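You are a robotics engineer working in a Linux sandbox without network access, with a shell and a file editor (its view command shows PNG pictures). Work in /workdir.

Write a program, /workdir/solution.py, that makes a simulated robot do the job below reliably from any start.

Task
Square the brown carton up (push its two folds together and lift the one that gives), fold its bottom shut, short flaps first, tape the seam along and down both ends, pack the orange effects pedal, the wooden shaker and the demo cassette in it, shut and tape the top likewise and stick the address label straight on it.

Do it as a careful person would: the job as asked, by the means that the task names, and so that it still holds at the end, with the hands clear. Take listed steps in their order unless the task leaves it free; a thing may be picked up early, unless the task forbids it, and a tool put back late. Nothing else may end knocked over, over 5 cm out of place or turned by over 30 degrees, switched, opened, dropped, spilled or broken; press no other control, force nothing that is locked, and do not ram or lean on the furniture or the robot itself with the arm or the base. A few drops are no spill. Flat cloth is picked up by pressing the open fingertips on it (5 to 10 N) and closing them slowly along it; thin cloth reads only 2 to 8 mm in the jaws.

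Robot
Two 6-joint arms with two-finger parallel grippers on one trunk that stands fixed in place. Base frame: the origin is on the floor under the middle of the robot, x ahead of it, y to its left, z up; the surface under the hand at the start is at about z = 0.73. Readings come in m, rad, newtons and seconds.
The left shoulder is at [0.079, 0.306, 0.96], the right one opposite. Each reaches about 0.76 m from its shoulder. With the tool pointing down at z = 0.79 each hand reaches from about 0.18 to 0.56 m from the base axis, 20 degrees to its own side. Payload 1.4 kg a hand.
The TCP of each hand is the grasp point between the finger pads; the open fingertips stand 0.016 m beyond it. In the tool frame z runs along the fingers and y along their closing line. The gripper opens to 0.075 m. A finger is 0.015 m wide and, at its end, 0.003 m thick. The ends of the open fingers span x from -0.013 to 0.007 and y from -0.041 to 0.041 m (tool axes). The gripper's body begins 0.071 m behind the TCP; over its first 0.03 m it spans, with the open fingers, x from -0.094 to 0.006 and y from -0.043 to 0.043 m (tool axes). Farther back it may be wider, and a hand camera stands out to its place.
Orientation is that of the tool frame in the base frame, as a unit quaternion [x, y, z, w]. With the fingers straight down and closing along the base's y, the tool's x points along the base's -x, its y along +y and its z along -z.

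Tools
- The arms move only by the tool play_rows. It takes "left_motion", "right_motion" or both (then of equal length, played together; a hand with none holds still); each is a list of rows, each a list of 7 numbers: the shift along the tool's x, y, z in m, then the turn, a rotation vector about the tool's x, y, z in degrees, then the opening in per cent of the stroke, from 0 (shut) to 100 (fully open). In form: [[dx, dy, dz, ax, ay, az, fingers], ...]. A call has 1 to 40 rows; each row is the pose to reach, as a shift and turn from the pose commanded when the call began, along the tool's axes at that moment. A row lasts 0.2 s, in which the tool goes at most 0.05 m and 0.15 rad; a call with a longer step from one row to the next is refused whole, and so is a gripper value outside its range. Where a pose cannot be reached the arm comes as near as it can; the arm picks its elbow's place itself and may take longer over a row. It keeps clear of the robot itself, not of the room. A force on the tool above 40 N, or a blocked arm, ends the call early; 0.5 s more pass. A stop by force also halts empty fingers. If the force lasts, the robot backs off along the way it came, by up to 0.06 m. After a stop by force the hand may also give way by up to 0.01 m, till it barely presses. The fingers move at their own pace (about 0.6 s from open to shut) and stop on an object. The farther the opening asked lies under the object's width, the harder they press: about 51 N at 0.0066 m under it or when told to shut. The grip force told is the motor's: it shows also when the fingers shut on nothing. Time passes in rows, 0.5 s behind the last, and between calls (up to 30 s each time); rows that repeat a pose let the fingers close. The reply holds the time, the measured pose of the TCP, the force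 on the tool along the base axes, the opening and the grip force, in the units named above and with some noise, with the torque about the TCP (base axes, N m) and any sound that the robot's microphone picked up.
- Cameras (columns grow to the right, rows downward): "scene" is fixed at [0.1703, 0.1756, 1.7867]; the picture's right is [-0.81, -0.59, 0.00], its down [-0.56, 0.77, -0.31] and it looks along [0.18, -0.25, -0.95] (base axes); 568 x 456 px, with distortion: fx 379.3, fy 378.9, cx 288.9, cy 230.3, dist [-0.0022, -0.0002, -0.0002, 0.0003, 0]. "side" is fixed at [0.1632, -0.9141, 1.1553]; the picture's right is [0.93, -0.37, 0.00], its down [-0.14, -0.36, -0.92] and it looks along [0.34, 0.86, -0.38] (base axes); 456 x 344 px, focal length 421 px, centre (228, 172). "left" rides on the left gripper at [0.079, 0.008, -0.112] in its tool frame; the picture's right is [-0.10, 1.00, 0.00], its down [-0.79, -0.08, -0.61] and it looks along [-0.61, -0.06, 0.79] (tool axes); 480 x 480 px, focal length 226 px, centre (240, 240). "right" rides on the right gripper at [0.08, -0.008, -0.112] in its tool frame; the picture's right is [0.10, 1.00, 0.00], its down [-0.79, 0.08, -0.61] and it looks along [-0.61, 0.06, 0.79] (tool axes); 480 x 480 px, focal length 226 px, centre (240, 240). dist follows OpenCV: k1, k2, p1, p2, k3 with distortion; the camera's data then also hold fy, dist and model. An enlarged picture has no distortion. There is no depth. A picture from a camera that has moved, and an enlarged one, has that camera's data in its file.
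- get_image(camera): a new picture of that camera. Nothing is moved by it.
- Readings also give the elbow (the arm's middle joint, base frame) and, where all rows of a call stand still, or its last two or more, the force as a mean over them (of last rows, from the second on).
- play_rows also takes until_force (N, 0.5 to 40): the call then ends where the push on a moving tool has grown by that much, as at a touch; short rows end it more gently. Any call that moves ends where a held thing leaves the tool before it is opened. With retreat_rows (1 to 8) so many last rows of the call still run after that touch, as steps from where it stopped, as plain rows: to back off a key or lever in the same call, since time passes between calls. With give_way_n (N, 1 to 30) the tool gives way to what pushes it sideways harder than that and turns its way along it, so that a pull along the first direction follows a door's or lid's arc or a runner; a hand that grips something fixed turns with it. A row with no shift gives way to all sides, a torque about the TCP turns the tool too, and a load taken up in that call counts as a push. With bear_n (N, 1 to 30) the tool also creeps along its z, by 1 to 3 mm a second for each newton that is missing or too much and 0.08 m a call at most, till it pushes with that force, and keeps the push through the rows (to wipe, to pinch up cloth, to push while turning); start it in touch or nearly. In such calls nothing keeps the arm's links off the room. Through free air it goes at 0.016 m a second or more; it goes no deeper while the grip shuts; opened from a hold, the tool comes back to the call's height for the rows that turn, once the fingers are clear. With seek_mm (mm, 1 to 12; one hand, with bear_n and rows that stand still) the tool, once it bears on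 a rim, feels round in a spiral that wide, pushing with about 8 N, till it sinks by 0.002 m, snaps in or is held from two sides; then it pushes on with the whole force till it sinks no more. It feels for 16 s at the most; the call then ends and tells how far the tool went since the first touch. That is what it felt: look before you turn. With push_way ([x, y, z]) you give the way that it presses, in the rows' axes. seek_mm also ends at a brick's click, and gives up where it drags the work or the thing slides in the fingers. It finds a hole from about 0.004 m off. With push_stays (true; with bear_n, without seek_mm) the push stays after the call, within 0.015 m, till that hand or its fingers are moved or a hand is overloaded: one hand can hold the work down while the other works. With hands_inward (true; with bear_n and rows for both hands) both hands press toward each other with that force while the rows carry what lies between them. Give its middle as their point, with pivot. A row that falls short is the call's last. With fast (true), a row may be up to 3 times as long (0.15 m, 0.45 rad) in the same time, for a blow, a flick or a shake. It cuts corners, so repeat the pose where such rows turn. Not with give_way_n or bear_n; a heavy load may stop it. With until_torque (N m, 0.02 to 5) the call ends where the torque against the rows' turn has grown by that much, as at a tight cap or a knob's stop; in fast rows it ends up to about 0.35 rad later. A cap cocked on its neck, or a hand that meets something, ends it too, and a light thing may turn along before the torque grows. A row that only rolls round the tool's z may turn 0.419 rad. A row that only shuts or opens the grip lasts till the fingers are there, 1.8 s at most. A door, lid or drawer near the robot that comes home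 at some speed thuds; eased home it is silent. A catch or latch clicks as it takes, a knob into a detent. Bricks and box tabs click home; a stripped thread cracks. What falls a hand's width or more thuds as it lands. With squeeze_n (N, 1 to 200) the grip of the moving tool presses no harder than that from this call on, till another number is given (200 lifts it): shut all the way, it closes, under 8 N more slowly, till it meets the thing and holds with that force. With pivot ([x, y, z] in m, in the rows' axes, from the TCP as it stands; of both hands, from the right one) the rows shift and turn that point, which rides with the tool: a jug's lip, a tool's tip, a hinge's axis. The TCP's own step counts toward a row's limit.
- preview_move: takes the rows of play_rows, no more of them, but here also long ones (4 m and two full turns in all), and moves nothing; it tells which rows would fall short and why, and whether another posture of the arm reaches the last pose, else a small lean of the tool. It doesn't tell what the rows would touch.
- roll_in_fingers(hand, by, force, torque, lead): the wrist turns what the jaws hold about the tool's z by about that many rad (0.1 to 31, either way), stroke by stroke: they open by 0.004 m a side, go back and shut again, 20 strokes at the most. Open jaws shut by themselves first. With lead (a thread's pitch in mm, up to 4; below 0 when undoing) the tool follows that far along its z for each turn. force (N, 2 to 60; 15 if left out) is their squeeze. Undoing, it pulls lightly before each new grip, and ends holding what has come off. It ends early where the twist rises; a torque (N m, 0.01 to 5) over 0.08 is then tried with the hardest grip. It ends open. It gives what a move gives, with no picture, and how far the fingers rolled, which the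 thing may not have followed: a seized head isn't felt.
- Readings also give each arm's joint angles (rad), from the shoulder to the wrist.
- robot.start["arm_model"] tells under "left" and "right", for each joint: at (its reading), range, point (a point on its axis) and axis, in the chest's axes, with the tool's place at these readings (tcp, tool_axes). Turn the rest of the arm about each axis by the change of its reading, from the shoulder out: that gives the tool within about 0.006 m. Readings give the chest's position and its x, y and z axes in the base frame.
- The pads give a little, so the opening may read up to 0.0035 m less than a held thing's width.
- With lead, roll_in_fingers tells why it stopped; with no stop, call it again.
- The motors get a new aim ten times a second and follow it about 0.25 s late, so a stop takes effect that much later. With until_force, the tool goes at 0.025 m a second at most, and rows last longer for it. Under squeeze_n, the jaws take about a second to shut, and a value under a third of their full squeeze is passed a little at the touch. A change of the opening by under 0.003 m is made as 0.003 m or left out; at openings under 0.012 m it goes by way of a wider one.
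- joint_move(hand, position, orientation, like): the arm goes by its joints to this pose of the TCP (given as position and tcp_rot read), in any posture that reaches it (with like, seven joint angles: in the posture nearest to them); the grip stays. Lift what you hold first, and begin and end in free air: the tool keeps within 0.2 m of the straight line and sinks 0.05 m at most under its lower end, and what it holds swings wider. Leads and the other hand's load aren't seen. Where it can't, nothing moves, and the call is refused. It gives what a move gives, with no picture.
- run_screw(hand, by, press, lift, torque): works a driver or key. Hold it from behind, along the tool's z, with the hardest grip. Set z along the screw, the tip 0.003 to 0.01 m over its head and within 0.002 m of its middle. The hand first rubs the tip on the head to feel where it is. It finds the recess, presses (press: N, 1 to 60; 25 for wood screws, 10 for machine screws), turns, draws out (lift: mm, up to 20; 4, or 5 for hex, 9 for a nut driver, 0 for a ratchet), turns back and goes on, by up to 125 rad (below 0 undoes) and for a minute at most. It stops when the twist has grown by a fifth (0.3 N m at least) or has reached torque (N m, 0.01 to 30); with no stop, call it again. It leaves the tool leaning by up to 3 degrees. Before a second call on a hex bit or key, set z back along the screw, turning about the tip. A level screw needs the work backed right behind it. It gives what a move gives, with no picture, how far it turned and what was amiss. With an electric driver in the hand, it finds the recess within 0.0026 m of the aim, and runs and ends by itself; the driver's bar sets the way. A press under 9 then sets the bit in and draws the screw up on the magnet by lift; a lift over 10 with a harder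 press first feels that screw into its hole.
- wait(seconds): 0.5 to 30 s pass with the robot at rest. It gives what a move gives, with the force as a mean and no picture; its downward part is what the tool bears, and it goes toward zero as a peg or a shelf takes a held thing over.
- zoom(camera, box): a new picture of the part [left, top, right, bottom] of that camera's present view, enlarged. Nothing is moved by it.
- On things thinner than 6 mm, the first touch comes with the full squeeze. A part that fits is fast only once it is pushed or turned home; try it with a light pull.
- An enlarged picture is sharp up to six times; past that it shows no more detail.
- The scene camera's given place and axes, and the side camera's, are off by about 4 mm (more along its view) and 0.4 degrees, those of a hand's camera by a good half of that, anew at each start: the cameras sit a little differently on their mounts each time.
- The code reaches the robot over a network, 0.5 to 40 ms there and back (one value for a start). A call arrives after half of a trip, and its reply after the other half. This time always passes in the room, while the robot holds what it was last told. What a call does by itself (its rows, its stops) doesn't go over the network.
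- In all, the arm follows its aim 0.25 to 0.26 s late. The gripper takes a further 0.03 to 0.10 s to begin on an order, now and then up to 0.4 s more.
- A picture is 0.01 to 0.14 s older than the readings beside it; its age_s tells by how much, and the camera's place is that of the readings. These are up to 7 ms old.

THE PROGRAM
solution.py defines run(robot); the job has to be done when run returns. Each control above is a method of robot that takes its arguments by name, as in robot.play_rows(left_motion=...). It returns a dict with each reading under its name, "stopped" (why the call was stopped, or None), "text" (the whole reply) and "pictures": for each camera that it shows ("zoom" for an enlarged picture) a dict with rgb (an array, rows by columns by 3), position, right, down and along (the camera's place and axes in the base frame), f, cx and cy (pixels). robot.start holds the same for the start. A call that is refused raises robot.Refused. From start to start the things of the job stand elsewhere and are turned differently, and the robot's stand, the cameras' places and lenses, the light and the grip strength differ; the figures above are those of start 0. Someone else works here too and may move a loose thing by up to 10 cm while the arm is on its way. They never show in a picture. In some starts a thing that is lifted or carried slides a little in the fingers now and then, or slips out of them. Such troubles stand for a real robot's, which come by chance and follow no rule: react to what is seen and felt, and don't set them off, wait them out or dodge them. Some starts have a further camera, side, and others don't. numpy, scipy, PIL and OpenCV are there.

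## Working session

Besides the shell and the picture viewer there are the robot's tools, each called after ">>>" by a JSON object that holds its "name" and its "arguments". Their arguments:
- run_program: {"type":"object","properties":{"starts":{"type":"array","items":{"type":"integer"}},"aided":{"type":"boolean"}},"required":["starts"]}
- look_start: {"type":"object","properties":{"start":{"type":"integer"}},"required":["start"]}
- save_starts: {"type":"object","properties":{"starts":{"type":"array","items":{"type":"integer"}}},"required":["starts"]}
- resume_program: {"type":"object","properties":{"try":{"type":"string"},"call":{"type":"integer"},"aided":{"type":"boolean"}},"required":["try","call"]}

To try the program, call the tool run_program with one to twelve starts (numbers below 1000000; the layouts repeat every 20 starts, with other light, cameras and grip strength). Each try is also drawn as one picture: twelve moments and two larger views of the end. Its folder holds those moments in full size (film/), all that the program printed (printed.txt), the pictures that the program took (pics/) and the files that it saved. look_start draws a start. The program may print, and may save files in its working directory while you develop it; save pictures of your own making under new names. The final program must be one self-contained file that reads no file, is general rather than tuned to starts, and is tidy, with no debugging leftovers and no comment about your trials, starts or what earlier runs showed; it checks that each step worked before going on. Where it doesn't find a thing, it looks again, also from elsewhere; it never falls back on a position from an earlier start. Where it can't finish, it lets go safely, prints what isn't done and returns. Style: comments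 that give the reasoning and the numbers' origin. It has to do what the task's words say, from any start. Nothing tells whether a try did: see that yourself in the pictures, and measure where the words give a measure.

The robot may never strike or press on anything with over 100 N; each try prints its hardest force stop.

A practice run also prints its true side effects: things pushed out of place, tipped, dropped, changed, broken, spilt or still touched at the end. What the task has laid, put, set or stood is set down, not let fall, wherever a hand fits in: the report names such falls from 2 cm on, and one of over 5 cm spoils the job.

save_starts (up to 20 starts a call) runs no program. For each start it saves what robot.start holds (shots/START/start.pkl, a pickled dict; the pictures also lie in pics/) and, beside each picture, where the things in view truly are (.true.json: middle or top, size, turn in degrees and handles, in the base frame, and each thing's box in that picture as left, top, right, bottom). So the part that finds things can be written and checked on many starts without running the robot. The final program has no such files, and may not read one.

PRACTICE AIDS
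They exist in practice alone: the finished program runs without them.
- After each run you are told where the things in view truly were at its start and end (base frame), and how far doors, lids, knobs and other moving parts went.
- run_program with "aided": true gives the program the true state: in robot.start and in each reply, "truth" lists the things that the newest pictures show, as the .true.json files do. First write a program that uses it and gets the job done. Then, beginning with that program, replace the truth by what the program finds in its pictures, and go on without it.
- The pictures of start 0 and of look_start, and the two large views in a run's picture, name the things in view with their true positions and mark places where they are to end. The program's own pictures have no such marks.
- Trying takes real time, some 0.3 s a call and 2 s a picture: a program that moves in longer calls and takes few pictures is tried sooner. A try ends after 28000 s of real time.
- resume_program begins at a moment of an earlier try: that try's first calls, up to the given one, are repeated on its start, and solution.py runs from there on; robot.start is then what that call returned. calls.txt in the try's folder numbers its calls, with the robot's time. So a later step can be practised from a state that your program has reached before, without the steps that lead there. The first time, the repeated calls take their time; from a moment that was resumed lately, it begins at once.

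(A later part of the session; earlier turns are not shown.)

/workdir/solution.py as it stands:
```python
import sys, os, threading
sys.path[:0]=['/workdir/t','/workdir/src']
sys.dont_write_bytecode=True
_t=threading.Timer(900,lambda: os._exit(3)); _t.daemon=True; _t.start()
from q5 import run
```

```bash
cd /workdir; grep -n "Slipped" runs/0[89]*/log.txt | cut -c1-110; sed -n 100,114p runs/090_start5/log.txt | cut -c1-170; echo; sed -n 204,222p runs/092_start3/log.txt | cut -c1-170; grep -n "gun" runs/092_start5/log.txt runs/093_start[0-9]*/log.txt | grep -v "confirm\|shift\|taken" | head; pgrep -af dry.py | head -3
```

```text
runs/090_start5/log.txt:120:    raise (Slipped if "held thing" in stopped else Failed)(f"a move was stopped: {
runs/090_start5/log.txt:121:a_base.Slipped: a move was stopped: stopped in row 5 (right hand): the held thing 
runs/093_start4/log.txt:146:    raise (Slipped if "held thing" in stopped else Failed)(f"a move was stopped: {
[210 t=352]  push 80 7 4 -1 w 0/0 [-1.  1.  6.] th=89 bbf=75 fbf=50 lbf=97 rbf=89 ftf=4 [0.389, -0.195, 0.856] -55 90
[211 t=353]  push 91 9 5 -2 w 0/0 [-2.  1.  8.] th=89 bbf=90 fbf=50 lbf=97 rbf=90 ftf=4 [0.389, -0.195, 0.856] -55 90
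[216 t=361] track 0.99 [  0.451  -0.153 -53.747] 89 [90. 74. 49. 49.] | true th=89 bbf=47 fbf=50 lbf=97 rbf=88 ftf=2 [0.389, -0.198, 0.856] -54 90 err [-1.  1.  1.] 0.3
places [  0.451  -0.153 -53.747] [1.12 1.12]
places [  0.48  -0.16 -50.  ] [1.4  1.12]
MARK close1 call 217 t=366 real 122
arrange 0 0.56 1.25 [1.0, 1.0, 1.0, 0.56, 1.0, 1.0, 1.0]
shift tape gun right 3.93 [ 0.5224 -0.4684  9.1876] [ 0.5  -0.46 60.  ]
confirm tape gun 0.85 [ 6.  -3.6 -0.1]
[225 t=378] taken tape gun right 0.022 [ 0.26  0.   -0.97]
confirm tape gun 0.98 [ 4.3 -0.7 -1. ]
[241 t=404] taken tape gun right 0.022 [ 0.26  0.   -0.97]
[243 t=414]   !! stopped in row 5 (right hand): the held thing left the tool; the commanded pose is now the measured one
c/j_handle.py", line 79, in travel
    super().travel(hand, goal, obstacles, speed)

[480 t=821] roll [-140.  -55.  -10.    0.    0.] [-143.   -2.  -56.] [2. 2. 0.]
[481 t=823] roll [-118.  -62.  -10.    2.    0.] [-120.   -1.  -61.] [3. 0. 1.]
[482 t=825] roll [-120.  -62.  -10.    6.    0.] [-116.   -1.  -62.] [ 5. -0.  0.]
[483 t=827] roll [-120.    0.  -10.    6.    0.] [-116.   -4.   -6.] [ 5.  1. -1.]
[484 t=827] peek leg th=89 bbf=90 fbf=90 lbf=94 rbf=90 [0.388, -0.216, 0.856] -54 90
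[485 t=829] roll [-120.    4.  -10.    0.    0.] [-122.   -1.    1.] [-0.  0. -0.]
[486 t=831]   !! stopped in row 3 (right hand): the held thing left the tool; the commanded pose is now the measured one
resync left 0.075 0.2
[493 t=842] track 0.94 [  0.45   -0.173 -54.096] 90 [90. 33. 44. 90.] | true th=89 bbf=90 fbf=90 lbf=94 rbf=90 [0.388, -0.217, 0.856] -54 90 err [-0. -0.  1.] -0.1
tape [[9.2, 8.9, 9.0, 9.2, 9.3, 8.8, 8.9, 9.1, 9.1, 9.2, 9.1, 9.0, 9.2, 9.2, 9.1, 9.2, 9.6], [-1.4, -1.4, -1.7, -1.4, -1.7, -1.4, -1.3, -1.7, -1.3, -1.8, -1.5, -1.6, -1.9
tape [[7.6, 7.3, 7.4, 7.4], [-1.3, -1.2, -0.8, -0.6]]
tape [[0.3, 0.7, 1.1, 1.5], [0.3, 0.4, 0.2, -0.0]]
TROUBLE Traceback (most recent call last):
  File "/workdir/src/q_job.py", line 61, in attempt
    step()
    ~~~~^^
  File "/workdir/src/m_tape.py", line 100, in seal
    raise Failed("the tape does not cover the seam")
a_base.Failed: the tape does not cover the seam
8709 timeout 1500 python3 dry.py 11 6 1 9 16
```

```bash
cd /workdir; ps aux | grep -c dry.py; cat /tmp/d1.txt | tail -30; free -m; cat go.sh tr.sh; wc -c src/*.py
```

```text
5
6:0 ok 95s 126MB |square spread0.03,0.0,0 |stand @(400,-200,-62) |turn @(388,-204,-62) |cassette ssette:r1.97->(320,-440,60) |close2 drag->(440,-200,-54)
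11:0 ok 112s 159MB |square ssette:r3.42->(300,120,0) spread0.06,0.08,0 |stand @(440,-220,-58) |turn @(429,-225,-58) |pedal  pedal:l2.92->(280,-20,75) |shaker shaker:l3.03->(340,20,45)
1:0 ok 94s 165MB |square spread0.06,0.04,0 |stand @(440,-200,-58) |seal1 pe gun:r3.97->(480,-500,45) |turn @(429,-205,-58) |pedal  pedal:l3.09->(440,100,45) |cassette ssette:r1.52->(360,60,-45) |tidy pe gun:r3.0->(490,-501,4)
9:0 ok 102s 165MB |square spread0.09,0.0,-12 |stand @(400,-240,-62) |seal1 pe gun:r3.97->(420,-580,30) |turn drag->(400,-220,-62) @(400,-220,-62) |pedal  pedal:r1.8->(540,-400,75) |cassette uncover3.48/2.55/1.0 drag->(340,-280,-60) |close2 drag->(440,-200,-54) |tidy pe gun:r3.0->(425,-571,9)
               total        used        free      shared  buff/cache   available
Mem:            3984         464        3306          13         444        3519
Swap:              0           0           0
#!/bin/bash
# go.sh module [seconds] : make solution.py a stub that runs t/<module>.run, with a watchdog
cat > /workdir/solution.py <<EOT
import sys, os, threading
sys.path[:0]=['/workdir/t','/workdir/src']
sys.dont_write_bytecode=True
_t=threading.Timer(${2:-1500},lambda: os._exit(3)); _t.daemon=True; _t.start()
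from $1 import run
EOT
#!/bin/bash
# tr.sh [run]: marks and each distinct trouble (with the functions it came from)
n=${1:-$(ls -d /workdir/runs/*/ | sort | tail -1 | xargs basename | cut -c1-3)}
for d in /workdir/runs/${n}_*; do echo "== $(basename $d): $(awk '{printf "%s:%s ",$1,$2}' $d/marks.txt 2>/dev/null)"
awk '/^\[[0-9]+ t=/{c=$1} /^TROUBLE/{f=""} /^  File/{f=f" "$NF} /^[A-Za-z_.]*(Failed|Slipped|Error|Refused|Exception)/{n=split(f,a," "); print "  ",c,a[n-2],a[n-1],a[n],substr($0,1,110); f=""}' $d/log.txt | awk '{k=$0; sub(/^ *\[[0-9]+/,"",k); if(!(k in s)){s[k]=1; print}}' | head -${2:-4}; done
  8703 src/a_base.py
  8251 src/b_body.py
 12196 src/c_space.py
  5695 src/d_sight.py
   945 src/e_sizes.py
  9465 src/f_look.py
 16030 src/g_things.py
  8010 src/h_survey.py
 18882 src/j_handle.py
 11383 src/k_open.py
 13848 src/l_fold.py
 15046 src/m_tape.py
  8002 src/n_turn.py
  4732 src/o_pack.py
  5969 src/p_label.py
  3749 src/q_job.py
150906 total
```

```bash
cd /workdir; ps aux | grep dry.py | head; pkill -f dry.py; ./go.sh r7 6000; cat t/r7.py; cat src/q_job.py; cat build.py
```

```text
agent     8709  0.0  0.0   7696  3280 ?        S    16:13   0:00 timeout 1500 python3 dry.py 11 6 1 9 16
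agent     8944  0.0  0.0   4320  2640 ?        S    16:16   0:00 grep dry.py
from r6 import *
import q_job
from q_job import *
q_job.traceback=traceback
class Dev(Worker):
    def __init__(s,r): super().__init__(r); B[0]=s
TAGS='survey square stand close1 seal1 turn pedal shaker cassette close2 seal2 label tidy'.split()
def stage(k):
    def f(b):
        bad=b.attempt(b.steps()[k][1])
        if k==0: errors(b)
        if k==8: inside(b,'all')
        if bad: raise bad
    return f
STEPS=[(t,stage(k)) for k,t in enumerate(TAGS)]
def run(robot): stages(robot,Dev,STEPS)
from p_label import *


class Worker(Labeller):
    """The whole job."""

    def steps(self):
        """Each step goes on from whatever it finds, so it can be tried again."""
        return [("find the things", self.survey),
                ("square the carton up", lambda: (self.reserve((FIRST_TOP, SECOND_TOP)), self.square())),
                ("stand it up", lambda: self.stand((FIRST_TOP, SECOND_TOP))),
                ("fold its bottom shut", self.shut),
                ("tape the bottom", self.seal),
                ("turn it over", self.turn_over),
                *[(f"pack the {name}", lambda name=name: self.pack(self.things[name])) for name in STOWAGE],
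                ("fold its top shut", self.shut),
                ("tape the top", self.seal),
                ("stick the label on", self.label),
                ("put the tape gun back", self.tidy)]

    def shut(self):
        if self.carton.sealed and not self.carton.folded:
            self.bring_to_work((SECOND_TOP,))
        self.close()
        self.bring_to_work((self.carton.top(),))

    def tidy(self):
        """Lay the tape gun where it was found, or as near to that as the carton lets it."""
        gun = self.things["tape gun"]
        self.find(gun)
        far, angle = gun.frame.gap(gun.home)
        if far > 0.025 or angle > 15 * DEG:
            shifts = flat_pose(*grid((-0.02, 0, 0.02), (-0.02, 0, 0.02), (-15, 0, 15)))
            frames = gun.home * Pose(shifts.p - BENCH * UP, shifts.R)
            frames = frames[self.has_room(gun, frames)]
            self.shift(gun, frames, -10 * np.linalg.norm(frames.p - gun.home.p, axis=1) - np.abs(bearing((gun.home.inv() * frames).R[..., 0])) / 50)
        for hand in HANDS:
            self.park(hand, self.obstacles(), np.vstack(self.carton.shape()))

    def withdraw(self):
        """Set down what the hands hold, and take them clear."""
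        for hand in HANDS:
            if hand not in self.held:
                now = self.pose(hand)
                self.move({hand: [now] + [self.width(hand) + 0.01] * 3 + [now * Pose(-0.04 * UP)]}, speed=0.06, squeeze_n=200)
                self.load[hand] = np.zeros((0, 4))
                self.park(hand, self.obstacles(), WORK_AREA)
        for hand, (thing, _) in list(self.held.items()):
            if self.width(hand) < 0.01:
                self.lost(hand)
            else:
                self.put(hand, self.last_seen)

    def attempt(self, step):
        """Try a step up to four times; returns what went wrong the last time, or None."""
        carton, failure, self.least_ease = self.carton, None, 0.0
        for _ in range(4):
            try:
                if failure:
                    self.withdraw()
                    if carton.frame is not None:
                        self.track("flat", "lying", "standing")
                if isinstance(failure, Cramped):
                    self.least_ease -= 0.1
                    if carton.stance == "standing" and carton.flaps.min() < 90:
                        self.drag(*self.work_places((carton.top(),)))
                step()
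                return None
            except Exception as trouble:  # whatever it is, the hands must not be left in the work
                log("TROUBLE", traceback.format_exc()[-700:])  #D
                failure = trouble
        return failure


def run(robot):
    worker = Worker(robot)
    steps = worker.steps()
    for k, (_, step) in enumerate(steps):
        failure = worker.attempt(step)
        if failure:
            worker.attempt(worker.withdraw)
            print(f"Stopped, because {failure}. Not done: " + "; ".join(name for name, _ in steps[k:]) + ".")
            return
    print("The carton is packed, taped and labelled.")
"""Concatenate src/*.py into one self-contained file."""
import glob, re, sys
parts=[]
for f in sorted(glob.glob('/workdir/src/[a-z]_*.py')):
    lines=[l for l in open(f).read().split('\n') if not l.rstrip().endswith('#D') and not re.match(r'from [a-z]_\w+ import \*',l)]
    parts.append('\n'.join(lines).strip('\n'))
head=open('/workdir/src/HEAD.txt').read()
open(sys.argv[1] if len(sys.argv)>1 else '/workdir/solution.py','w').write(head+'\n\n\n'.join(parts)+'\n')
```

>>> {"name": "run_program", "arguments": {"starts": [0,1,2,3,4,6,7,8,9,15], "aided": true}}

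```text
start 0: the simulator could not run this start; take another

start 1: the program ran to its end; ended at 1661 s after 833 calls; force stops 0; side effects: none; picture: runs/097_start1/film.png
truly, at the start (base frame, m): brown carton middle [0.369, -0.127, 0.732], turned -85.0 degrees; orange effects pedal middle [0.484, 0.063, 0.749], turned 8.0 degrees; brown carton inside top [0.324, -0.13, 0.808], turned -85.0 degrees; wooden shaker middle [0.323, 0.118, 0.748], turned 21.0 degrees; demo cassette middle [0.591, -0.09, 0.765], turned -116.0 degrees; address label middle [0.591, 0.115, 0.805], turned -70.0 degrees; brown carton front bottom flap middle [0.28, -0.134, 0.732], turned to 0.0 degrees (shut 90.0, open 0.0); brown carton left bottom flap middle [0.282, -0.104, 0.738], turned to 0.0 degrees (shut 90.0, open 0.0); brown carton left wall middle [0.366, -0.097, 0.738], turned to 2.0 degrees (shut 90.0, open 0.0); brown carton back bottom flap middle [0.293, -0.283, 0.741], turned to 0.0 degrees (shut 90.0, open 0.0); woofer ring middle [0.365, 0.295, 0.735], turned -90.0 degrees; brown carton back wall middle [0.381, -0.276, 0.741], turned to 178.0 degrees (shut 90.0, open 0.0); brown carton right bottom flap middle [0.299, -0.313, 0.734], turned to -0.0 degrees (shut 90.0, open 0.0); brown carton left top flap middle [0.451, -0.089, 0.738], turned to 0.0 degrees (shut 90.0, open 0.0); brown carton front top flap middle [0.457, -0.119, 0.732], turned to 0.0 degrees (shut 90.0, open 0.0); brown carton back top flap middle [0.47, -0.268, 0.741], turned to 0.0 degrees (shut 90.0, open 0.0)
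truly, at the end (base frame, m): brown carton middle [0.524, -0.167, 0.783], turned -82.0 degrees; orange effects pedal middle [0.447, -0.223, 0.757], turned -79.0 degrees; brown carton inside top [0.449, -0.178, 0.738], turned -82.0 degrees; wooden shaker middle [0.439, -0.162, 0.754], turned -79.0 degrees; demo cassette middle [0.446, -0.19, 0.769], turned -169.0 degrees; address label middle [0.591, 0.115, 0.805], turned -70.0 degrees; woofer ring middle [0.365, 0.295, 0.735], turned -90.0 degrees; woofer middle [0.365, 0.415, 0.759], turned -90.0 degrees; brown carton back top flap middle [0.388, -0.193, 0.868], turned to 23.1 degrees (shut 90.0, open 0.0); brown carton right top flap middle [0.457, -0.249, 0.831], turned to 88.1 degrees (shut 90.0, open 0.0); brown carton back wall middle [0.373, -0.195, 0.782], turned to 92.6 degrees (shut 90.0, open 0.0); brown carton right wall middle [0.464, -0.287, 0.783], turned to 87.4 degrees (shut 90.0, open 0.0); grey baffle middle [0.54, 0.288, 0.741], turned 0.0 degrees; red tape gun middle [0.498, -0.488, 0.759], turned 44.0 degrees; plywood frame middle [0.54, 0.435, 0.742], turned 0.0 degrees; brown carton right bottom flap middle [0.457, -0.249, 0.736], turned to 89.7 degrees (shut 90.0, open 0.0)
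truly, parts that move: brown carton front bottom flap turns from 90 (shut) to 0 (open) degrees: 0 at the start, -1.8 to 90.4 on the way, 89.9 at the end; brown carton left bottom flap turns from 90 (shut) to 0 (open) degrees: 0 at the start, 0 to 168.8 on the way, 89.7 at the end; brown carton left wall turns from 90 (shut) to 0 (open) degrees: 2 at the start, 2 to 135 on the way, 87.4 at the end; brown carton back bottom flap turns from 90 (shut) to 0 (open) degrees: 0 at the start, -3.9 to 90.3 on the way, 89.9 at the end; brown carton back wall turns from 90 (shut) to 0 (open) degrees: 178 at the start, 45 to 178 on the way, 92.6 at the end; brown carton right bottom flap turns from 90 (shut) to 0 (open) degrees: -0 at the start, -0 to 134.5 on the way, 89.7 at the end; brown carton left top flap turns from 90 (shut) to 0 (open) degrees: 0 at the start, 0 to 172 on the way, 100.2 at the end; brown carton front top flap turns from 90 (shut) to 0 (open) degrees: 0 at the start, -5.5 to 3.9 on the way, 0.1 at the end

start 2: the simulator could not run this start; take another

start 3: the program ran to its end; ended at 1369 s after 729 calls; force stops 3, the hardest at 40 N; side effects: none; picture: runs/097_start3/film.png
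truly, at the start (base frame, m): orange effects pedal middle [0.465, 0.059, 0.749], turned 99.0 degrees; brown carton inside top [0.38, -0.185, 0.808], turned -90.0 degrees; wooden shaker middle [0.466, -0.027, 0.748], turned 109.0 degrees; demo cassette middle [0.61, -0.137, 0.765], turned -70.0 degrees; address label middle [0.582, 0.065, 0.805], turned -83.0 degrees; woofer middle [0.365, 0.365, 0.759], turned -90.0 degrees; brown carton back bottom flap middle [0.336, -0.335, 0.741], turned to 0.0 degrees (shut 90.0, open 0.0); brass thumb nut middle [0.345, 0.463, 0.737], turned -90.0 degrees; brown carton back wall middle [0.425, -0.335, 0.741], turned to 178.0 degrees (shut 90.0, open 0.0); brown carton right bottom flap middle [0.34, -0.365, 0.734], turned to -0.0 degrees (shut 90.0, open 0.0); brown carton right wall middle [0.425, -0.365, 0.734], turned to 2.0 degrees (shut 90.0, open 0.0); brass thumb nut middle [0.4, 0.463, 0.737], turned -90.0 degrees; brown carton front bottom flap middle [0.336, -0.185, 0.732], turned to 0.0 degrees (shut 90.0, open 0.0); brown carton left bottom flap middle [0.34, -0.155, 0.738], turned to 0.0 degrees (shut 90.0, open 0.0); brown carton back top flap middle [0.514, -0.335, 0.741], turned to 0.0 degrees (shut 90.0, open 0.0); brown carton left wall middle [0.425, -0.155, 0.738], turned to 2.0 degrees (shut 90.0, open 0.0)
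truly, at the end (base frame, m): brown carton middle [0.499, -0.192, 0.782], turned -61.0 degrees; orange effects pedal middle [0.442, -0.278, 0.757], turned 120.0 degrees; brown carton inside top [0.431, -0.229, 0.738], turned -61.0 degrees; wooden shaker middle [0.409, -0.22, 0.754], turned 119.0 degrees; demo cassette middle [0.432, -0.243, 0.768], turned -151.0 degrees; address label middle [0.408, -0.241, 0.835], turned -151.0 degrees; woofer middle [0.365, 0.365, 0.759], turned -90.0 degrees; woofer ring middle [0.365, 0.245, 0.735], turned -90.0 degrees; brown carton back top flap middle [0.398, -0.249, 0.833], turned to 90.1 degrees (shut 90.0, open 0.0); brown carton back wall middle [0.364, -0.267, 0.782], turned to 90.4 degrees (shut 90.0, open 0.0); brass thumb nut middle [0.345, 0.463, 0.737], turned -90.0 degrees; brown carton right top flap middle [0.464, -0.29, 0.829], turned to 89.9 degrees (shut 90.0, open 0.0); brass thumb nut middle [0.4, 0.463, 0.737], turned -90.0 degrees; brown carton right wall middle [0.482, -0.324, 0.782], turned to 89.6 degrees (shut 90.0, open 0.0); brown carton left top flap middle [0.399, -0.169, 0.824], turned to 97.8 degrees (shut 90.0, open 0.0); brown carton front top flap middle [0.465, -0.211, 0.833], turned to 90.2 degrees (shut 90.0, open 0.0)
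truly, parts that move: brown carton back bottom flap turns from 90 (shut) to 0 (open) degrees: 0 at the start, -5.7 to 90.3 on the way, 90 at the end; brown carton back wall turns from 90 (shut) to 0 (open) degrees: 178 at the start, 45 to 178 on the way, 90.4 at the end; brown carton right bottom flap turns from 90 (shut) to 0 (open) degrees: -0 at the start, -0 to 135.5 on the way, 89.7 at the end; brown carton right wall turns from 90 (shut) to 0 (open) degrees: 2 at the start, 2 to 135 on the way, 89.6 at the end; brown carton front bottom flap turns from 90 (shut) to 0 (open) degrees: 0 at the start, -0.4 to 90.5 on the way, 90 at the end; brown carton left bottom flap turns from 90 (shut) to 0 (open) degrees: 0 at the start, 0 to 172 on the way, 89.7 at the end; brown carton back top flap turns from 90 (shut) to 0 (open) degrees: 0 at the start, -3.6 to 90.5 on the way, 90.1 at the end; brown carton left wall turns from 90 (shut) to 0 (open) degrees: 2 at the start, 2 to 135 on the way, 89.6 at the end

start 4: the simulator could not run this start; take another

start 6: the simulator could not run this start; take another

start 7: the simulator could not run this start; take another

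start 8: the program ran to its end; ended at 1337 s after 660 calls; force stops 0; side effects: none; picture: runs/097_start8/film.png
truly, at the start (base frame, m): brown carton middle [0.375, -0.085, 0.732], turned -90.0 degrees; orange effects pedal middle [0.306, 0.097, 0.749], turned -114.0 degrees; brown carton inside top [0.33, -0.085, 0.808], turned -90.0 degrees; wooden shaker middle [0.576, -0.005, 0.748], turned 108.0 degrees; demo cassette middle [0.565, -0.16, 0.765], turned -88.0 degrees; address label middle [0.5, 0.155, 0.805], turned -90.0 degrees; brown carton back bottom flap middle [0.286, -0.235, 0.741], turned to 0.0 degrees (shut 90.0, open 0.0); brown carton front bottom flap middle [0.286, -0.085, 0.732], turned to 0.0 degrees (shut 90.0, open 0.0); brown carton left bottom flap middle [0.29, -0.055, 0.738], turned to 0.0 degrees (shut 90.0, open 0.0); brown carton back wall middle [0.375, -0.235, 0.741], turned to 178.0 degrees (shut 90.0, open 0.0); brown carton left wall middle [0.375, -0.055, 0.738], turned to 2.0 degrees (shut 90.0, open 0.0); brown carton back top flap middle [0.464, -0.235, 0.741], turned to 0.0 degrees (shut 90.0, open 0.0); brown carton front top flap middle [0.464, -0.085, 0.732], turned to 0.0 degrees (shut 90.0, open 0.0); brown carton left top flap middle [0.46, -0.055, 0.738], turned to 0.0 degrees (shut 90.0, open 0.0); label feeder middle [0.526, 0.155, 0.767], turned -90.0 degrees; woofer ring middle [0.315, 0.345, 0.735], turned -90.0 degrees
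truly, at the end (base frame, m): brown carton middle [0.479, -0.128, 0.782], turned -55.0 degrees; orange effects pedal middle [0.428, -0.219, 0.757], turned -56.0 degrees; brown carton inside top [0.416, -0.171, 0.738], turned -55.0 degrees; wooden shaker middle [0.396, -0.16, 0.754], turned 125.0 degrees; demo cassette middle [0.415, -0.184, 0.768], turned 34.0 degrees; address label middle [0.394, -0.183, 0.835], turned -146.0 degrees; woofer ring middle [0.315, 0.345, 0.735], turned -90.0 degrees; red tape gun middle [0.388, -0.469, 0.759], turned 31.0 degrees; plywood frame middle [0.49, 0.485, 0.742], turned 0.0 degrees; brown carton back top flap middle [0.385, -0.194, 0.833], turned to 90.0 degrees (shut 90.0, open 0.0); brown carton back wall middle [0.353, -0.216, 0.782], turned to 90.5 degrees (shut 90.0, open 0.0); brown carton right top flap middle [0.455, -0.228, 0.829], turned to 89.9 degrees (shut 90.0, open 0.0); grey baffle middle [0.49, 0.338, 0.741], turned 0.0 degrees; brown carton right wall middle [0.477, -0.26, 0.782], turned to 89.5 degrees (shut 90.0, open 0.0); brown carton left top flap middle [0.378, -0.115, 0.827], turned to 93.6 degrees (shut 90.0, open 0.0); brown carton front top flap middle [0.448, -0.149, 0.833], turned to 90.2 degrees (shut 90.0, open 0.0)
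truly, parts that move: brown carton back bottom flap turns from 90 (shut) to 0 (open) degrees: 0 at the start, -4.7 to 90.3 on the way, 90 at the end; brown carton front bottom flap turns from 90 (shut) to 0 (open) degrees: 0 at the start, 0 to 90.3 on the way, 90 at the end; brown carton left bottom flap turns from 90 (shut) to 0 (open) degrees: 0 at the start, -0.1 to 168.9 on the way, 89.7 at the end; brown carton back wall turns from 90 (shut) to 0 (open) degrees: 178 at the start, 45 to 178 on the way, 90.5 at the end; brown carton left wall turns from 90 (shut) to 0 (open) degrees: 2 at the start, 2 to 135 on the way, 89.5 at the end; brown carton back top flap turns from 90 (shut) to 0 (open) degrees: 0 at the start, -3.7 to 90.3 on the way, 90 at the end; brown carton front top flap turns from 90 (shut) to 0 (open) degrees: 0 at the start, -2.4 to 90.3 on the way, 90.2 at the end; brown carton left top flap turns from 90 (shut) to 0 (open) degrees: 0 at the start, 0 to 170.8 on the way, 93.6 at the end

start 9: the program ran to its end; ended at 1516 s after 803 calls; force stops 0; side effects: none; picture: runs/097_start9/film.png
truly, at the start (base frame, m): brown carton middle [0.375, -0.185, 0.732], turned -90.0 degrees; orange effects pedal middle [0.564, -0.095, 0.749], turned -102.0 degrees; brown carton inside top [0.33, -0.185, 0.808], turned -90.0 degrees; wooden shaker middle [0.364, 0.108, 0.748], turned -13.0 degrees; demo cassette middle [0.565, -0.26, 0.765], turned -88.0 degrees; address label middle [0.5, 0.055, 0.805], turned -90.0 degrees; woofer middle [0.315, 0.365, 0.759], turned -90.0 degrees; brass thumb nut middle [0.295, 0.463, 0.737], turned -90.0 degrees; brass thumb nut middle [0.35, 0.463, 0.737], turned -90.0 degrees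; woofer ring middle [0.315, 0.245, 0.735], turned -90.0 degrees; plywood frame middle [0.49, 0.385, 0.742], turned 0.0 degrees; brown carton left bottom flap middle [0.29, -0.155, 0.738], turned to 0.0 degrees (shut 90.0, open 0.0); brown carton front bottom flap middle [0.286, -0.185, 0.732], turned to 0.0 degrees (shut 90.0, open 0.0); brown carton left wall middle [0.375, -0.155, 0.738], turned to 2.0 degrees (shut 90.0, open 0.0); brown carton back bottom flap middle [0.286, -0.335, 0.741], turned to 0.0 degrees (shut 90.0, open 0.0); brown carton back wall middle [0.375, -0.335, 0.741], turned to 178.0 degrees (shut 90.0, open 0.0)
truly, at the end (base frame, m): brown carton middle [0.492, -0.181, 0.782], turned -67.0 degrees; orange effects pedal middle [0.423, -0.256, 0.757], turned 113.0 degrees; brown carton inside top [0.421, -0.211, 0.738], turned -67.0 degrees; wooden shaker middle [0.4, -0.191, 0.755], turned -67.0 degrees; demo cassette middle [0.606, -0.258, 0.738], turned -88.0 degrees; address label middle [0.5, 0.055, 0.805], turned -90.0 degrees; brown carton back top flap middle [0.351, -0.241, 0.871], turned to 0.1 degrees (shut 90.0, open 0.0); brown carton right top flap middle [0.463, -0.308, 0.867], turned to 1.4 degrees (shut 90.0, open 0.0); brown carton left top flap middle [0.384, -0.126, 0.865], turned to 21.2 degrees (shut 90.0, open 0.0); brown carton front top flap middle [0.491, -0.181, 0.871], turned to 0.4 degrees (shut 90.0, open 0.0); brown carton back wall middle [0.35, -0.241, 0.782], turned to 90.2 degrees (shut 90.0, open 0.0); brown carton right wall middle [0.463, -0.309, 0.782], turned to 89.8 degrees (shut 90.0, open 0.0); brown carton left wall middle [0.379, -0.113, 0.782], turned to 89.8 degrees (shut 90.0, open 0.0);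 brown carton back bottom flap middle [0.386, -0.226, 0.732], turned to 90.0 degrees (shut 90.0, open 0.0); brown carton right bottom flap middle [0.448, -0.274, 0.735], turned to 89.7 degrees (shut 90.0, open 0.0); brown carton left bottom flap middle [0.394, -0.148, 0.735], turned to 89.7 degrees (shut 90.0, open 0.0)
truly, parts that move: brown carton left bottom flap turns from 90 (shut) to 0 (open) degrees: 0 at the start, -1.5 to 166.9 on the way, 89.7 at the end; brown carton front bottom flap turns from 90 (shut) to 0 (open) degrees: 0 at the start, 0 to 90.4 on the way, 90 at the end; brown carton left wall turns from 90 (shut) to 0 (open) degrees: 2 at the start, 2 to 135 on the way, 89.8 at the end; brown carton back bottom flap turns from 90 (shut) to 0 (open) degrees: 0 at the start, -5.4 to 90.3 on the way, 90 at the end; brown carton back wall turns from 90 (shut) to 0 (open) degrees: 178 at the start, 45 to 178 on the way, 90.2 at the end; brown carton right bottom flap turns from 90 (shut) to 0 (open) degrees: -0 at the start, -0 to 134.6 on the way, 89.7 at the end; brown carton right wall turns from 90 (shut) to 0 (open) degrees: 2 at the start, 2 to 135 on the way, 89.8 at the end; brown carton left top flap turns from 90 (shut) to 0 (open) degrees: 0 at the start, 0 to 44.3 on the way, 21.2 at the end

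start 15: the program ran to its end; ended at 1438 s after 734 calls; force stops 0; side effects: none; picture: runs/097_start15/film.png
truly, at the start (base frame, m): brown carton middle [0.398, -0.054, 0.732], turned -85.0 degrees; orange effects pedal middle [0.462, 0.12, 0.749], turned -93.0 degrees; brown carton inside top [0.354, -0.058, 0.808], turned -85.0 degrees; wooden shaker middle [0.32, 0.118, 0.748], turned -128.0 degrees; demo cassette middle [0.649, -0.13, 0.765], turned -113.0 degrees; address label middle [0.577, 0.193, 0.805], turned -112.0 degrees; brown carton front bottom flap middle [0.31, -0.062, 0.732], turned to 0.0 degrees (shut 90.0, open 0.0); brown carton back bottom flap middle [0.323, -0.212, 0.741], turned to 0.0 degrees (shut 90.0, open 0.0); brown carton left bottom flap middle [0.311, -0.032, 0.738], turned to 0.0 degrees (shut 90.0, open 0.0); brown carton back wall middle [0.411, -0.204, 0.741], turned to 178.0 degrees (shut 90.0, open 0.0); brown carton left wall middle [0.395, -0.024, 0.738], turned to 2.0 degrees (shut 90.0, open 0.0); woofer ring middle [0.365, 0.345, 0.735], turned -90.0 degrees; brown carton left top flap middle [0.48, -0.017, 0.738], turned to 0.0 degrees (shut 90.0, open 0.0); brown carton front top flap middle [0.487, -0.046, 0.732], turned to 0.0 degrees (shut 90.0, open 0.0); brown carton back top flap middle [0.5, -0.196, 0.741], turned to 0.0 degrees (shut 90.0, open 0.0); label feeder middle [0.601, 0.184, 0.767], turned -112.0 degrees
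truly, at the end (base frame, m): brown carton middle [0.482, -0.183, 0.782], turned -59.0 degrees; orange effects pedal middle [0.423, -0.269, 0.757], turned 125.0 degrees; brown carton inside top [0.416, -0.223, 0.738], turned -59.0 degrees; wooden shaker middle [0.398, -0.211, 0.754], turned 122.0 degrees; demo cassette middle [0.417, -0.234, 0.768], turned -149.0 degrees; address label middle [0.39, -0.235, 0.835], turned -149.0 degrees; woofer ring middle [0.365, 0.345, 0.735], turned -90.0 degrees; woofer middle [0.365, 0.465, 0.759], turned -90.0 degrees; grey baffle middle [0.54, 0.338, 0.741], turned 0.0 degrees; brown carton back wall middle [0.352, -0.265, 0.782], turned to 91.3 degrees (shut 90.0, open 0.0); red tape gun middle [0.405, -0.477, 0.759], turned 31.0 degrees; brown carton back top flap middle [0.384, -0.246, 0.833], turned to 89.9 degrees (shut 90.0, open 0.0); label feeder middle [0.601, 0.184, 0.767], turned -112.0 degrees; plywood frame middle [0.54, 0.485, 0.742], turned 0.0 degrees; brown carton right top flap middle [0.451, -0.284, 0.829], turned to 89.9 degrees (shut 90.0, open 0.0); brass thumb nut middle [0.4, 0.563, 0.737], turned -90.0 degrees
truly, parts that move: brown carton front bottom flap turns from 90 (shut) to 0 (open) degrees: 0 at the start, -1.8 to 90.5 on the way, 90 at the end; brown carton back bottom flap turns from 90 (shut) to 0 (open) degrees: 0 at the start, -4.1 to 90.3 on the way, 90 at the end; brown carton left bottom flap turns from 90 (shut) to 0 (open) degrees: 0 at the start, 0 to 168.4 on the way, 89.7 at the end; brown carton back wall turns from 90 (shut) to 0 (open) degrees: 178 at the start, 45 to 178 on the way, 91.3 at the end; brown carton left wall turns from 90 (shut) to 0 (open) degrees: 2 at the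 start, 2 to 135 on the way, 88.7 at the end; brown carton left top flap turns from 90 (shut) to 0 (open) degrees: 0 at the start, -0.2 to 167.1 on the way, 95.1 at the end; brown carton front top flap turns from 90 (shut) to 0 (open) degrees: 0 at the start, -0.9 to 90.4 on the way, 90.2 at the end; brown carton back top flap turns from 90 (shut) to 0 (open) degrees: 0 at the start, -2.4 to 90.4 on the way, 89.9 at the end
```

```bash
cd /workdir; ls -d runs/097*; ./tr.sh 097 8; for d in runs/097*; do echo $d $(ls $d) ; tail -2 $d/log.txt | cut -c1-200; done
```

```text
runs/097_start0
runs/097_start1
runs/097_start15
runs/097_start2
runs/097_start3
runs/097_start4
runs/097_start6
runs/097_start7
runs/097_start8
runs/097_start9
== 097_start0: survey:66 
== 097_start1: survey:67 square:106 stand:117 close1:219 seal1:311 turn:341 pedal:376 shaker:395 cassette:429 
   [610 attempt shut close a_base.Failed: a flap does not fold
== 097_start15: survey:67 square:142 stand:153 close1:270 seal1:363 turn:377 pedal:414 shaker:463 cassette:502 close2:590 seal2:671 
   [692 track evidence evidence KeyError: 'white'
== 097_start2: survey:65 
== 097_start3: survey:100 square:213 stand:224 close1:325 seal1:399 turn:413 pedal:432 shaker:474 cassette:499 close2:584 seal2:664 
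   [687 track evidence evidence KeyError: 'white'
== 097_start4: 
== 097_start6: survey:66 
== 097_start7: 
== 097_start8: survey:66 square:126 stand:138 close1:230 seal1:320 turn:334 pedal:354 shaker:391 cassette:430 close2:522 seal2:599 
   [618 track evidence evidence KeyError: 'white'
== 097_start9: survey:65 square:104 stand:119 close1:221 seal1:312 turn:335 pedal:372 shaker:392 
   [529 shift lost find a_base.Failed: the cassette is not to be seen
   [557 take confirm find a_base.Failed: the cassette is not to be seen
runs/097_start0 log.txt marks.txt pics printed.txt solution.py
errors eff [-1.  0.] -0.4 sha [ 0. -0.] -0.5 cas [-3. -1.] 0.3 lab [-1. -2.] 0.0 tap [-4.  3.] -1.3
MARK survey call 66 t=91 real 87
runs/097_start1 calls.txt film film.png in_all.pkl in_all.png log.txt marks.txt peeks.txt pics pk086.png pk093.png pk100.png pk127.png pk180.png pk252.png pk257.png pk263.png pk271.png pk275.png pk285.png pk289.png pk315.png pk317.png pk319.png pk542.png pk567.png pk583.png pk599.png pk623.png pk640.png pk656.png pk672.png pk697.png pk714.png pk731.png pk747.png pk771.png pk788.png pk804.png pk821.png pk833.png printed.txt solution.py trk069.pkl trk069.png trk106.pkl trk106.png trk117.pkl trk117.png trk132.pkl trk132.png trk152.pkl trk152.png trk175.pkl trk175.png trk201.pkl trk201.png trk219.pkl trk219.png trk300.pkl trk300.png trk324.pkl trk324.png trk326.pkl trk326.png trk327.pkl trk327.png trk337.pkl trk337.png trk339.pkl trk339.png trk340.pkl trk340.png trk405.pkl trk405.png trk440.pkl trk440.png trk443.pkl trk443.png trk444.pkl trk444.png trk464.pkl trk464.png trk466.pkl trk466.png trk467.pkl trk467.png trk482.pkl trk482.png trk484.pkl trk484.png trk485.pkl trk485.png trk511.pkl trk511.png trk513.pkl trk513.png trk514.pkl trk514.png trk533.pkl trk533.png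 trk535.pkl trk535.png trk536.pkl trk536.png trk559.pkl trk559.png trk561.pkl trk561.png trk562.pkl trk562.png trk576.pkl trk576.png trk578.pkl trk578.png trk579.pkl trk579.png trk592.pkl trk592.png trk594.pkl trk594.png trk595.pkl trk595.png trk608.pkl trk608.png trk610.pkl trk610.png trk611.pkl trk611.png trk616.pkl trk616.png trk617.pkl trk617.png trk618.pkl trk618.png trk633.pkl trk633.png trk635.pkl trk635.png trk636.pkl trk636.png trk649.pkl trk649.png trk651.pkl trk651.png trk652.pkl trk652.png trk665.pkl trk665.png trk667.pkl trk667.png trk668.pkl trk668.png trk681.pkl trk681.png trk683.pkl trk683.png trk684.pkl trk684.png trk689.pkl trk689.png trk690.pkl trk690.png trk691.pkl trk691.png trk707.pkl trk707.png trk709.pkl trk709.png trk710.pkl trk710.png trk723.pkl trk723.png trk725.pkl trk725.png trk726.pkl trk726.png trk740.pkl trk740.png trk742.pkl trk742.png trk743.pkl trk743.png trk756.pkl trk756.png trk758.pkl trk758.png trk759.pkl trk759.png trk764.pkl trk764.png trk765.pkl trk765.png trk766.pkl trk766.png trk781.pkl trk781.png trk783.pkl trk783.png trk784.pkl trk784.png trk797.pkl trk797.png trk799.pkl trk799.png trk800.pkl trk800.png trk813.pkl trk813.png trk815.pkl trk815.png trk816.pkl trk816.png trk830.pkl trk830.png trk832.pkl trk832.png trk833.pkl trk833.png

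[833 t=1659] peek failed th=87 rbf=90 btf=23 rtf=88 [0.524, -0.167, 0.783] -82 90
runs/097_start15 calls.txt film film.png in_all.pkl in_all.png label_hangs.png log.txt marks.txt peeks.txt pics pk122.png pk129.png pk136.png pk164.png pk220.png pk303.png pk308.png pk314.png pk322.png pk326.png pk336.png pk340.png pk367.png pk369.png pk371.png pk551.png pk612.png pk617.png pk623.png pk631.png pk635.png pk645.png pk649.png pk682.png pk688.png pk692.png pk734.png printed.txt solution.py trk069.pkl trk069.png trk142.pkl trk142.png trk153.pkl trk153.png trk169.pkl trk169.png trk171.pkl trk171.png trk172.pkl trk172.png trk192.pkl trk192.png trk215.pkl trk215.png trk241.pkl trk241.png trk261.pkl trk261.png trk270.pkl trk270.png trk352.pkl trk352.png trk376.pkl trk376.png trk523.pkl trk523.png trk546.pkl trk546.png trk572.pkl trk572.png trk590.pkl trk590.png trk660.pkl trk660.png trk685.pkl trk685.png

[734 t=1437] peek failed th=89 btf=90 rtf=90 [0.482, -0.183, 0.782] -59 90
runs/097_start2 log.txt marks.txt pics printed.txt solution.py trk067.pkl trk067.png
places [  0.42  -0.2  -58.  ] [0.75 0.03]
[66 t=82] track 0.99 [  0.337  -0.114 -69.945] 88 [0. 0. 0. 0.] | true th=2  [0.336, -0.112, 0.732] -70 0 
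runs/097_start3 calls.txt film film.png in_all.pkl in_all.png label_hangs.png log.txt marks.txt peeks.txt pics pk140.png pk168.png pk193.png pk200.png pk207.png pk232.png pk286.png pk340.png pk345.png pk351.png pk359.png pk363.png pk373.png pk377.png pk403.png pk405.png pk407.png pk549.png pk600.png pk605.png pk614.png pk622.png pk626.png pk637.png pk641.png pk677.png pk683.png pk687.png pk729.png printed.txt solution.py trk102.pkl trk102.png trk145.pkl trk145.png trk173.pkl trk173.png trk213.pkl trk213.png trk224.pkl trk224.png trk237.pkl trk237.png trk257.pkl trk257.png trk280.pkl trk280.png trk308.pkl trk308.png trk325.pkl trk325.png trk388.pkl trk388.png trk412.pkl trk412.png trk520.pkl trk520.png trk543.pkl trk543.png trk569.pkl trk569.png trk584.pkl trk584.png trk653.pkl trk653.png trk680.pkl trk680.png

[729 t=1369] peek failed th=90 bbf=90 btf=90 ftf=90 ltf=98 rtf=90 [0.499, -0.192, 0.782] -61 90
runs/097_start4 pics printed.txt solution.py
runs/097_start6 log.txt marks.txt pics printed.txt solution.py
errors eff [0. 1.] 0.3 sha [0. 1.] -0.0 cas [-0.  1.] 0.3 lab [-0.  1.] -0.5 tap [1. 3.] -0.4
MARK survey call 66 t=96 real 90
runs/097_start7 pics printed.txt solution.py
runs/097_start8 calls.txt film film.png in_all.pkl in_all.png label_hangs.png log.txt marks.txt peeks.txt pics pk106.png pk113.png pk120.png pk187.png pk261.png pk266.png pk272.png pk280.png pk284.png pk294.png pk298.png pk324.png pk326.png pk328.png pk479.png pk539.png pk544.png pk550.png pk558.png pk562.png pk573.png pk577.png pk608.png pk614.png pk618.png pk660.png printed.txt solution.py trk068.pkl trk068.png trk074.pkl trk074.png trk075.pkl trk075.png trk126.pkl trk126.png trk138.pkl trk138.png trk159.pkl trk159.png trk182.pkl trk182.png trk205.pkl trk205.png trk221.pkl trk221.png trk230.pkl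 trk230.png trk309.pkl trk309.png trk333.pkl trk333.png trk451.pkl trk451.png trk474.pkl trk474.png trk499.pkl trk499.png trk514.pkl trk514.png trk522.pkl trk522.png trk588.pkl trk588.png trk611.pkl trk611.png

[660 t=1337] peek failed th=90 btf=90 rtf=90 [0.479, -0.128, 0.782] -55 90
runs/097_start9 calls.txt film film.png in_all.pkl in_all.png log.txt marks.txt peeks.txt pics pk084.png pk091.png pk098.png pk171.png pk253.png pk258.png pk264.png pk272.png pk276.png pk286.png pk290.png pk316.png pk318.png pk320.png pk803.png printed.txt solution.py trk067.pkl trk067.png trk104.pkl trk104.png trk115.pkl trk115.png trk118.pkl trk118.png trk119.pkl trk119.png trk140.pkl trk140.png trk163.pkl trk163.png trk165.pkl trk165.png trk166.pkl trk166.png trk189.pkl trk189.png trk209.pkl trk209.png trk211.pkl trk211.png trk212.pkl trk212.png trk221.pkl trk221.png trk301.pkl trk301.png trk325.pkl trk325.png trk335.pkl trk335.png trk558.pkl trk558.png trk641.pkl trk641.png trk723.pkl trk723.png

[803 t=1515] peek failed th=90 bbf=90 lbf=90 rbf=90 ltf=21 [0.492, -0.181, 0.782] -67 90awk: fatal: cannot open file `/workdir/runs/097_start4/log.txt' for reading: No such file or directory
awk: fatal: cannot open file `/workdir/runs/097_start7/log.txt' for reading: No such file or directory
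tail: cannot open 'runs/097_start4/log.txt' for reading: No such file or directory
tail: cannot open 'runs/097_start7/log.txt' for reading: No such file or directory
```

```bash
cd /workdir; for d in runs/095*; do echo $d $(ls $d | wc -l) $(tail -1 $d/log.txt | cut -c1-100); ls -l --time-style=full-iso $d | awk '{print $7,$9}' | sort | sed -n '2p;$p';  done; grep MARK runs/097_start8/log.txt
```

```text
runs/095_start0 62 [390 t=832] peek failed th=90 bbf=53 fbf=53 lbf=96 rbf=87 [0.196, 0.095, 0.847] -78 86
00:00:00.000000000 calls.txt
15:51:40.564865002 film
runs/095_start1 33 [142 t=362] peek failed th=78 [0.32, -0.279, 0.732] -79 0
00:00:00.000000000 calls.txt
15:42:14.780844323 film
runs/095_start13 7 [66 t=94] track 1.0 [ 0.273 -0.122 -71.265] 88 [0. 0. 0. 0.] | true th=-819 [0.274, -0.117, 0.732
15:24:31.745176951 solution.py
15:35:33.888829670 trk067.png
runs/095_start15 28 [250 t=565] peek failed th=91 rbf=77 [0.376, -0.207, 0.856] -46 90
00:00:00.000000000 calls.txt
15:44:49.116849964 film
runs/095_start2 3
15:25:14.810255944 solution.py
15:28:50.352814922 pics
runs/095_start3 6
00:00:00.000000000 calls.txt
15:28:15.764813657 film
runs/095_start4 3
15:24:41.309476511 solution.py
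15:28:52.580815003 pics
runs/095_start5 96 [662 t=1359] peek failed th=89 btf=90 ftf=90 ltf=96 rtf=90 [0.487, -0.167, 0.782] -59 90
00:00:00.000000000 calls.txt
16:00:46.092884940 film
runs/095_start6 70 [334 t=756] peek failed th=96 [0.382, -0.25, 0.843] -66 64
00:00:00.000000000 calls.txt
15:49:16.480859735 film
runs/095_start7 10 [66 t=90] track 0.99 [ 0.393 -0.223 -75.195] 88 [0. 0. 0. 0.] | true th=2 [0.393, -0.221, 0.732]
00:00:00.000000000 calls.txt
15:28:25.500814013 film
runs/095_start8 3
15:24:39.720361666 solution.py
15:28:51.816814975 pics
runs/095_start9 96 [733 t=1458] peek failed th=90 btf=90 ftf=90 ltf=96 rtf=90 [0.503, -0.158, 0.782] -55 90
00:00:00.000000000 calls.txt
16:01:33.308886666 film
MARK survey call 66 t=110 real 714
MARK square call 126 t=263 real 158
MARK stand call 138 t=302 real 39
MARK close1 call 230 t=469 real 152
MARK seal1 call 320 t=664 real 207
MARK turn call 334 t=714 real 49
MARK pedal call 354 t=752 real 30
MARK shaker call 391 t=818 real 54
MARK cassette call 430 t=894 real 62
MARK close2 call 522 t=1054 real 141
MARK seal2 call 599 t=1223 real 181tail: cannot open 'runs/095_start2/log.txt' for reading: No such file or directory
tail: cannot open 'runs/095_start3/log.txt' for reading: No such file or directory
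tail: cannot open 'runs/095_start4/log.txt' for reading: No such file or directory
tail: cannot open 'runs/095_start8/log.txt' for reading: No such file or directory
```

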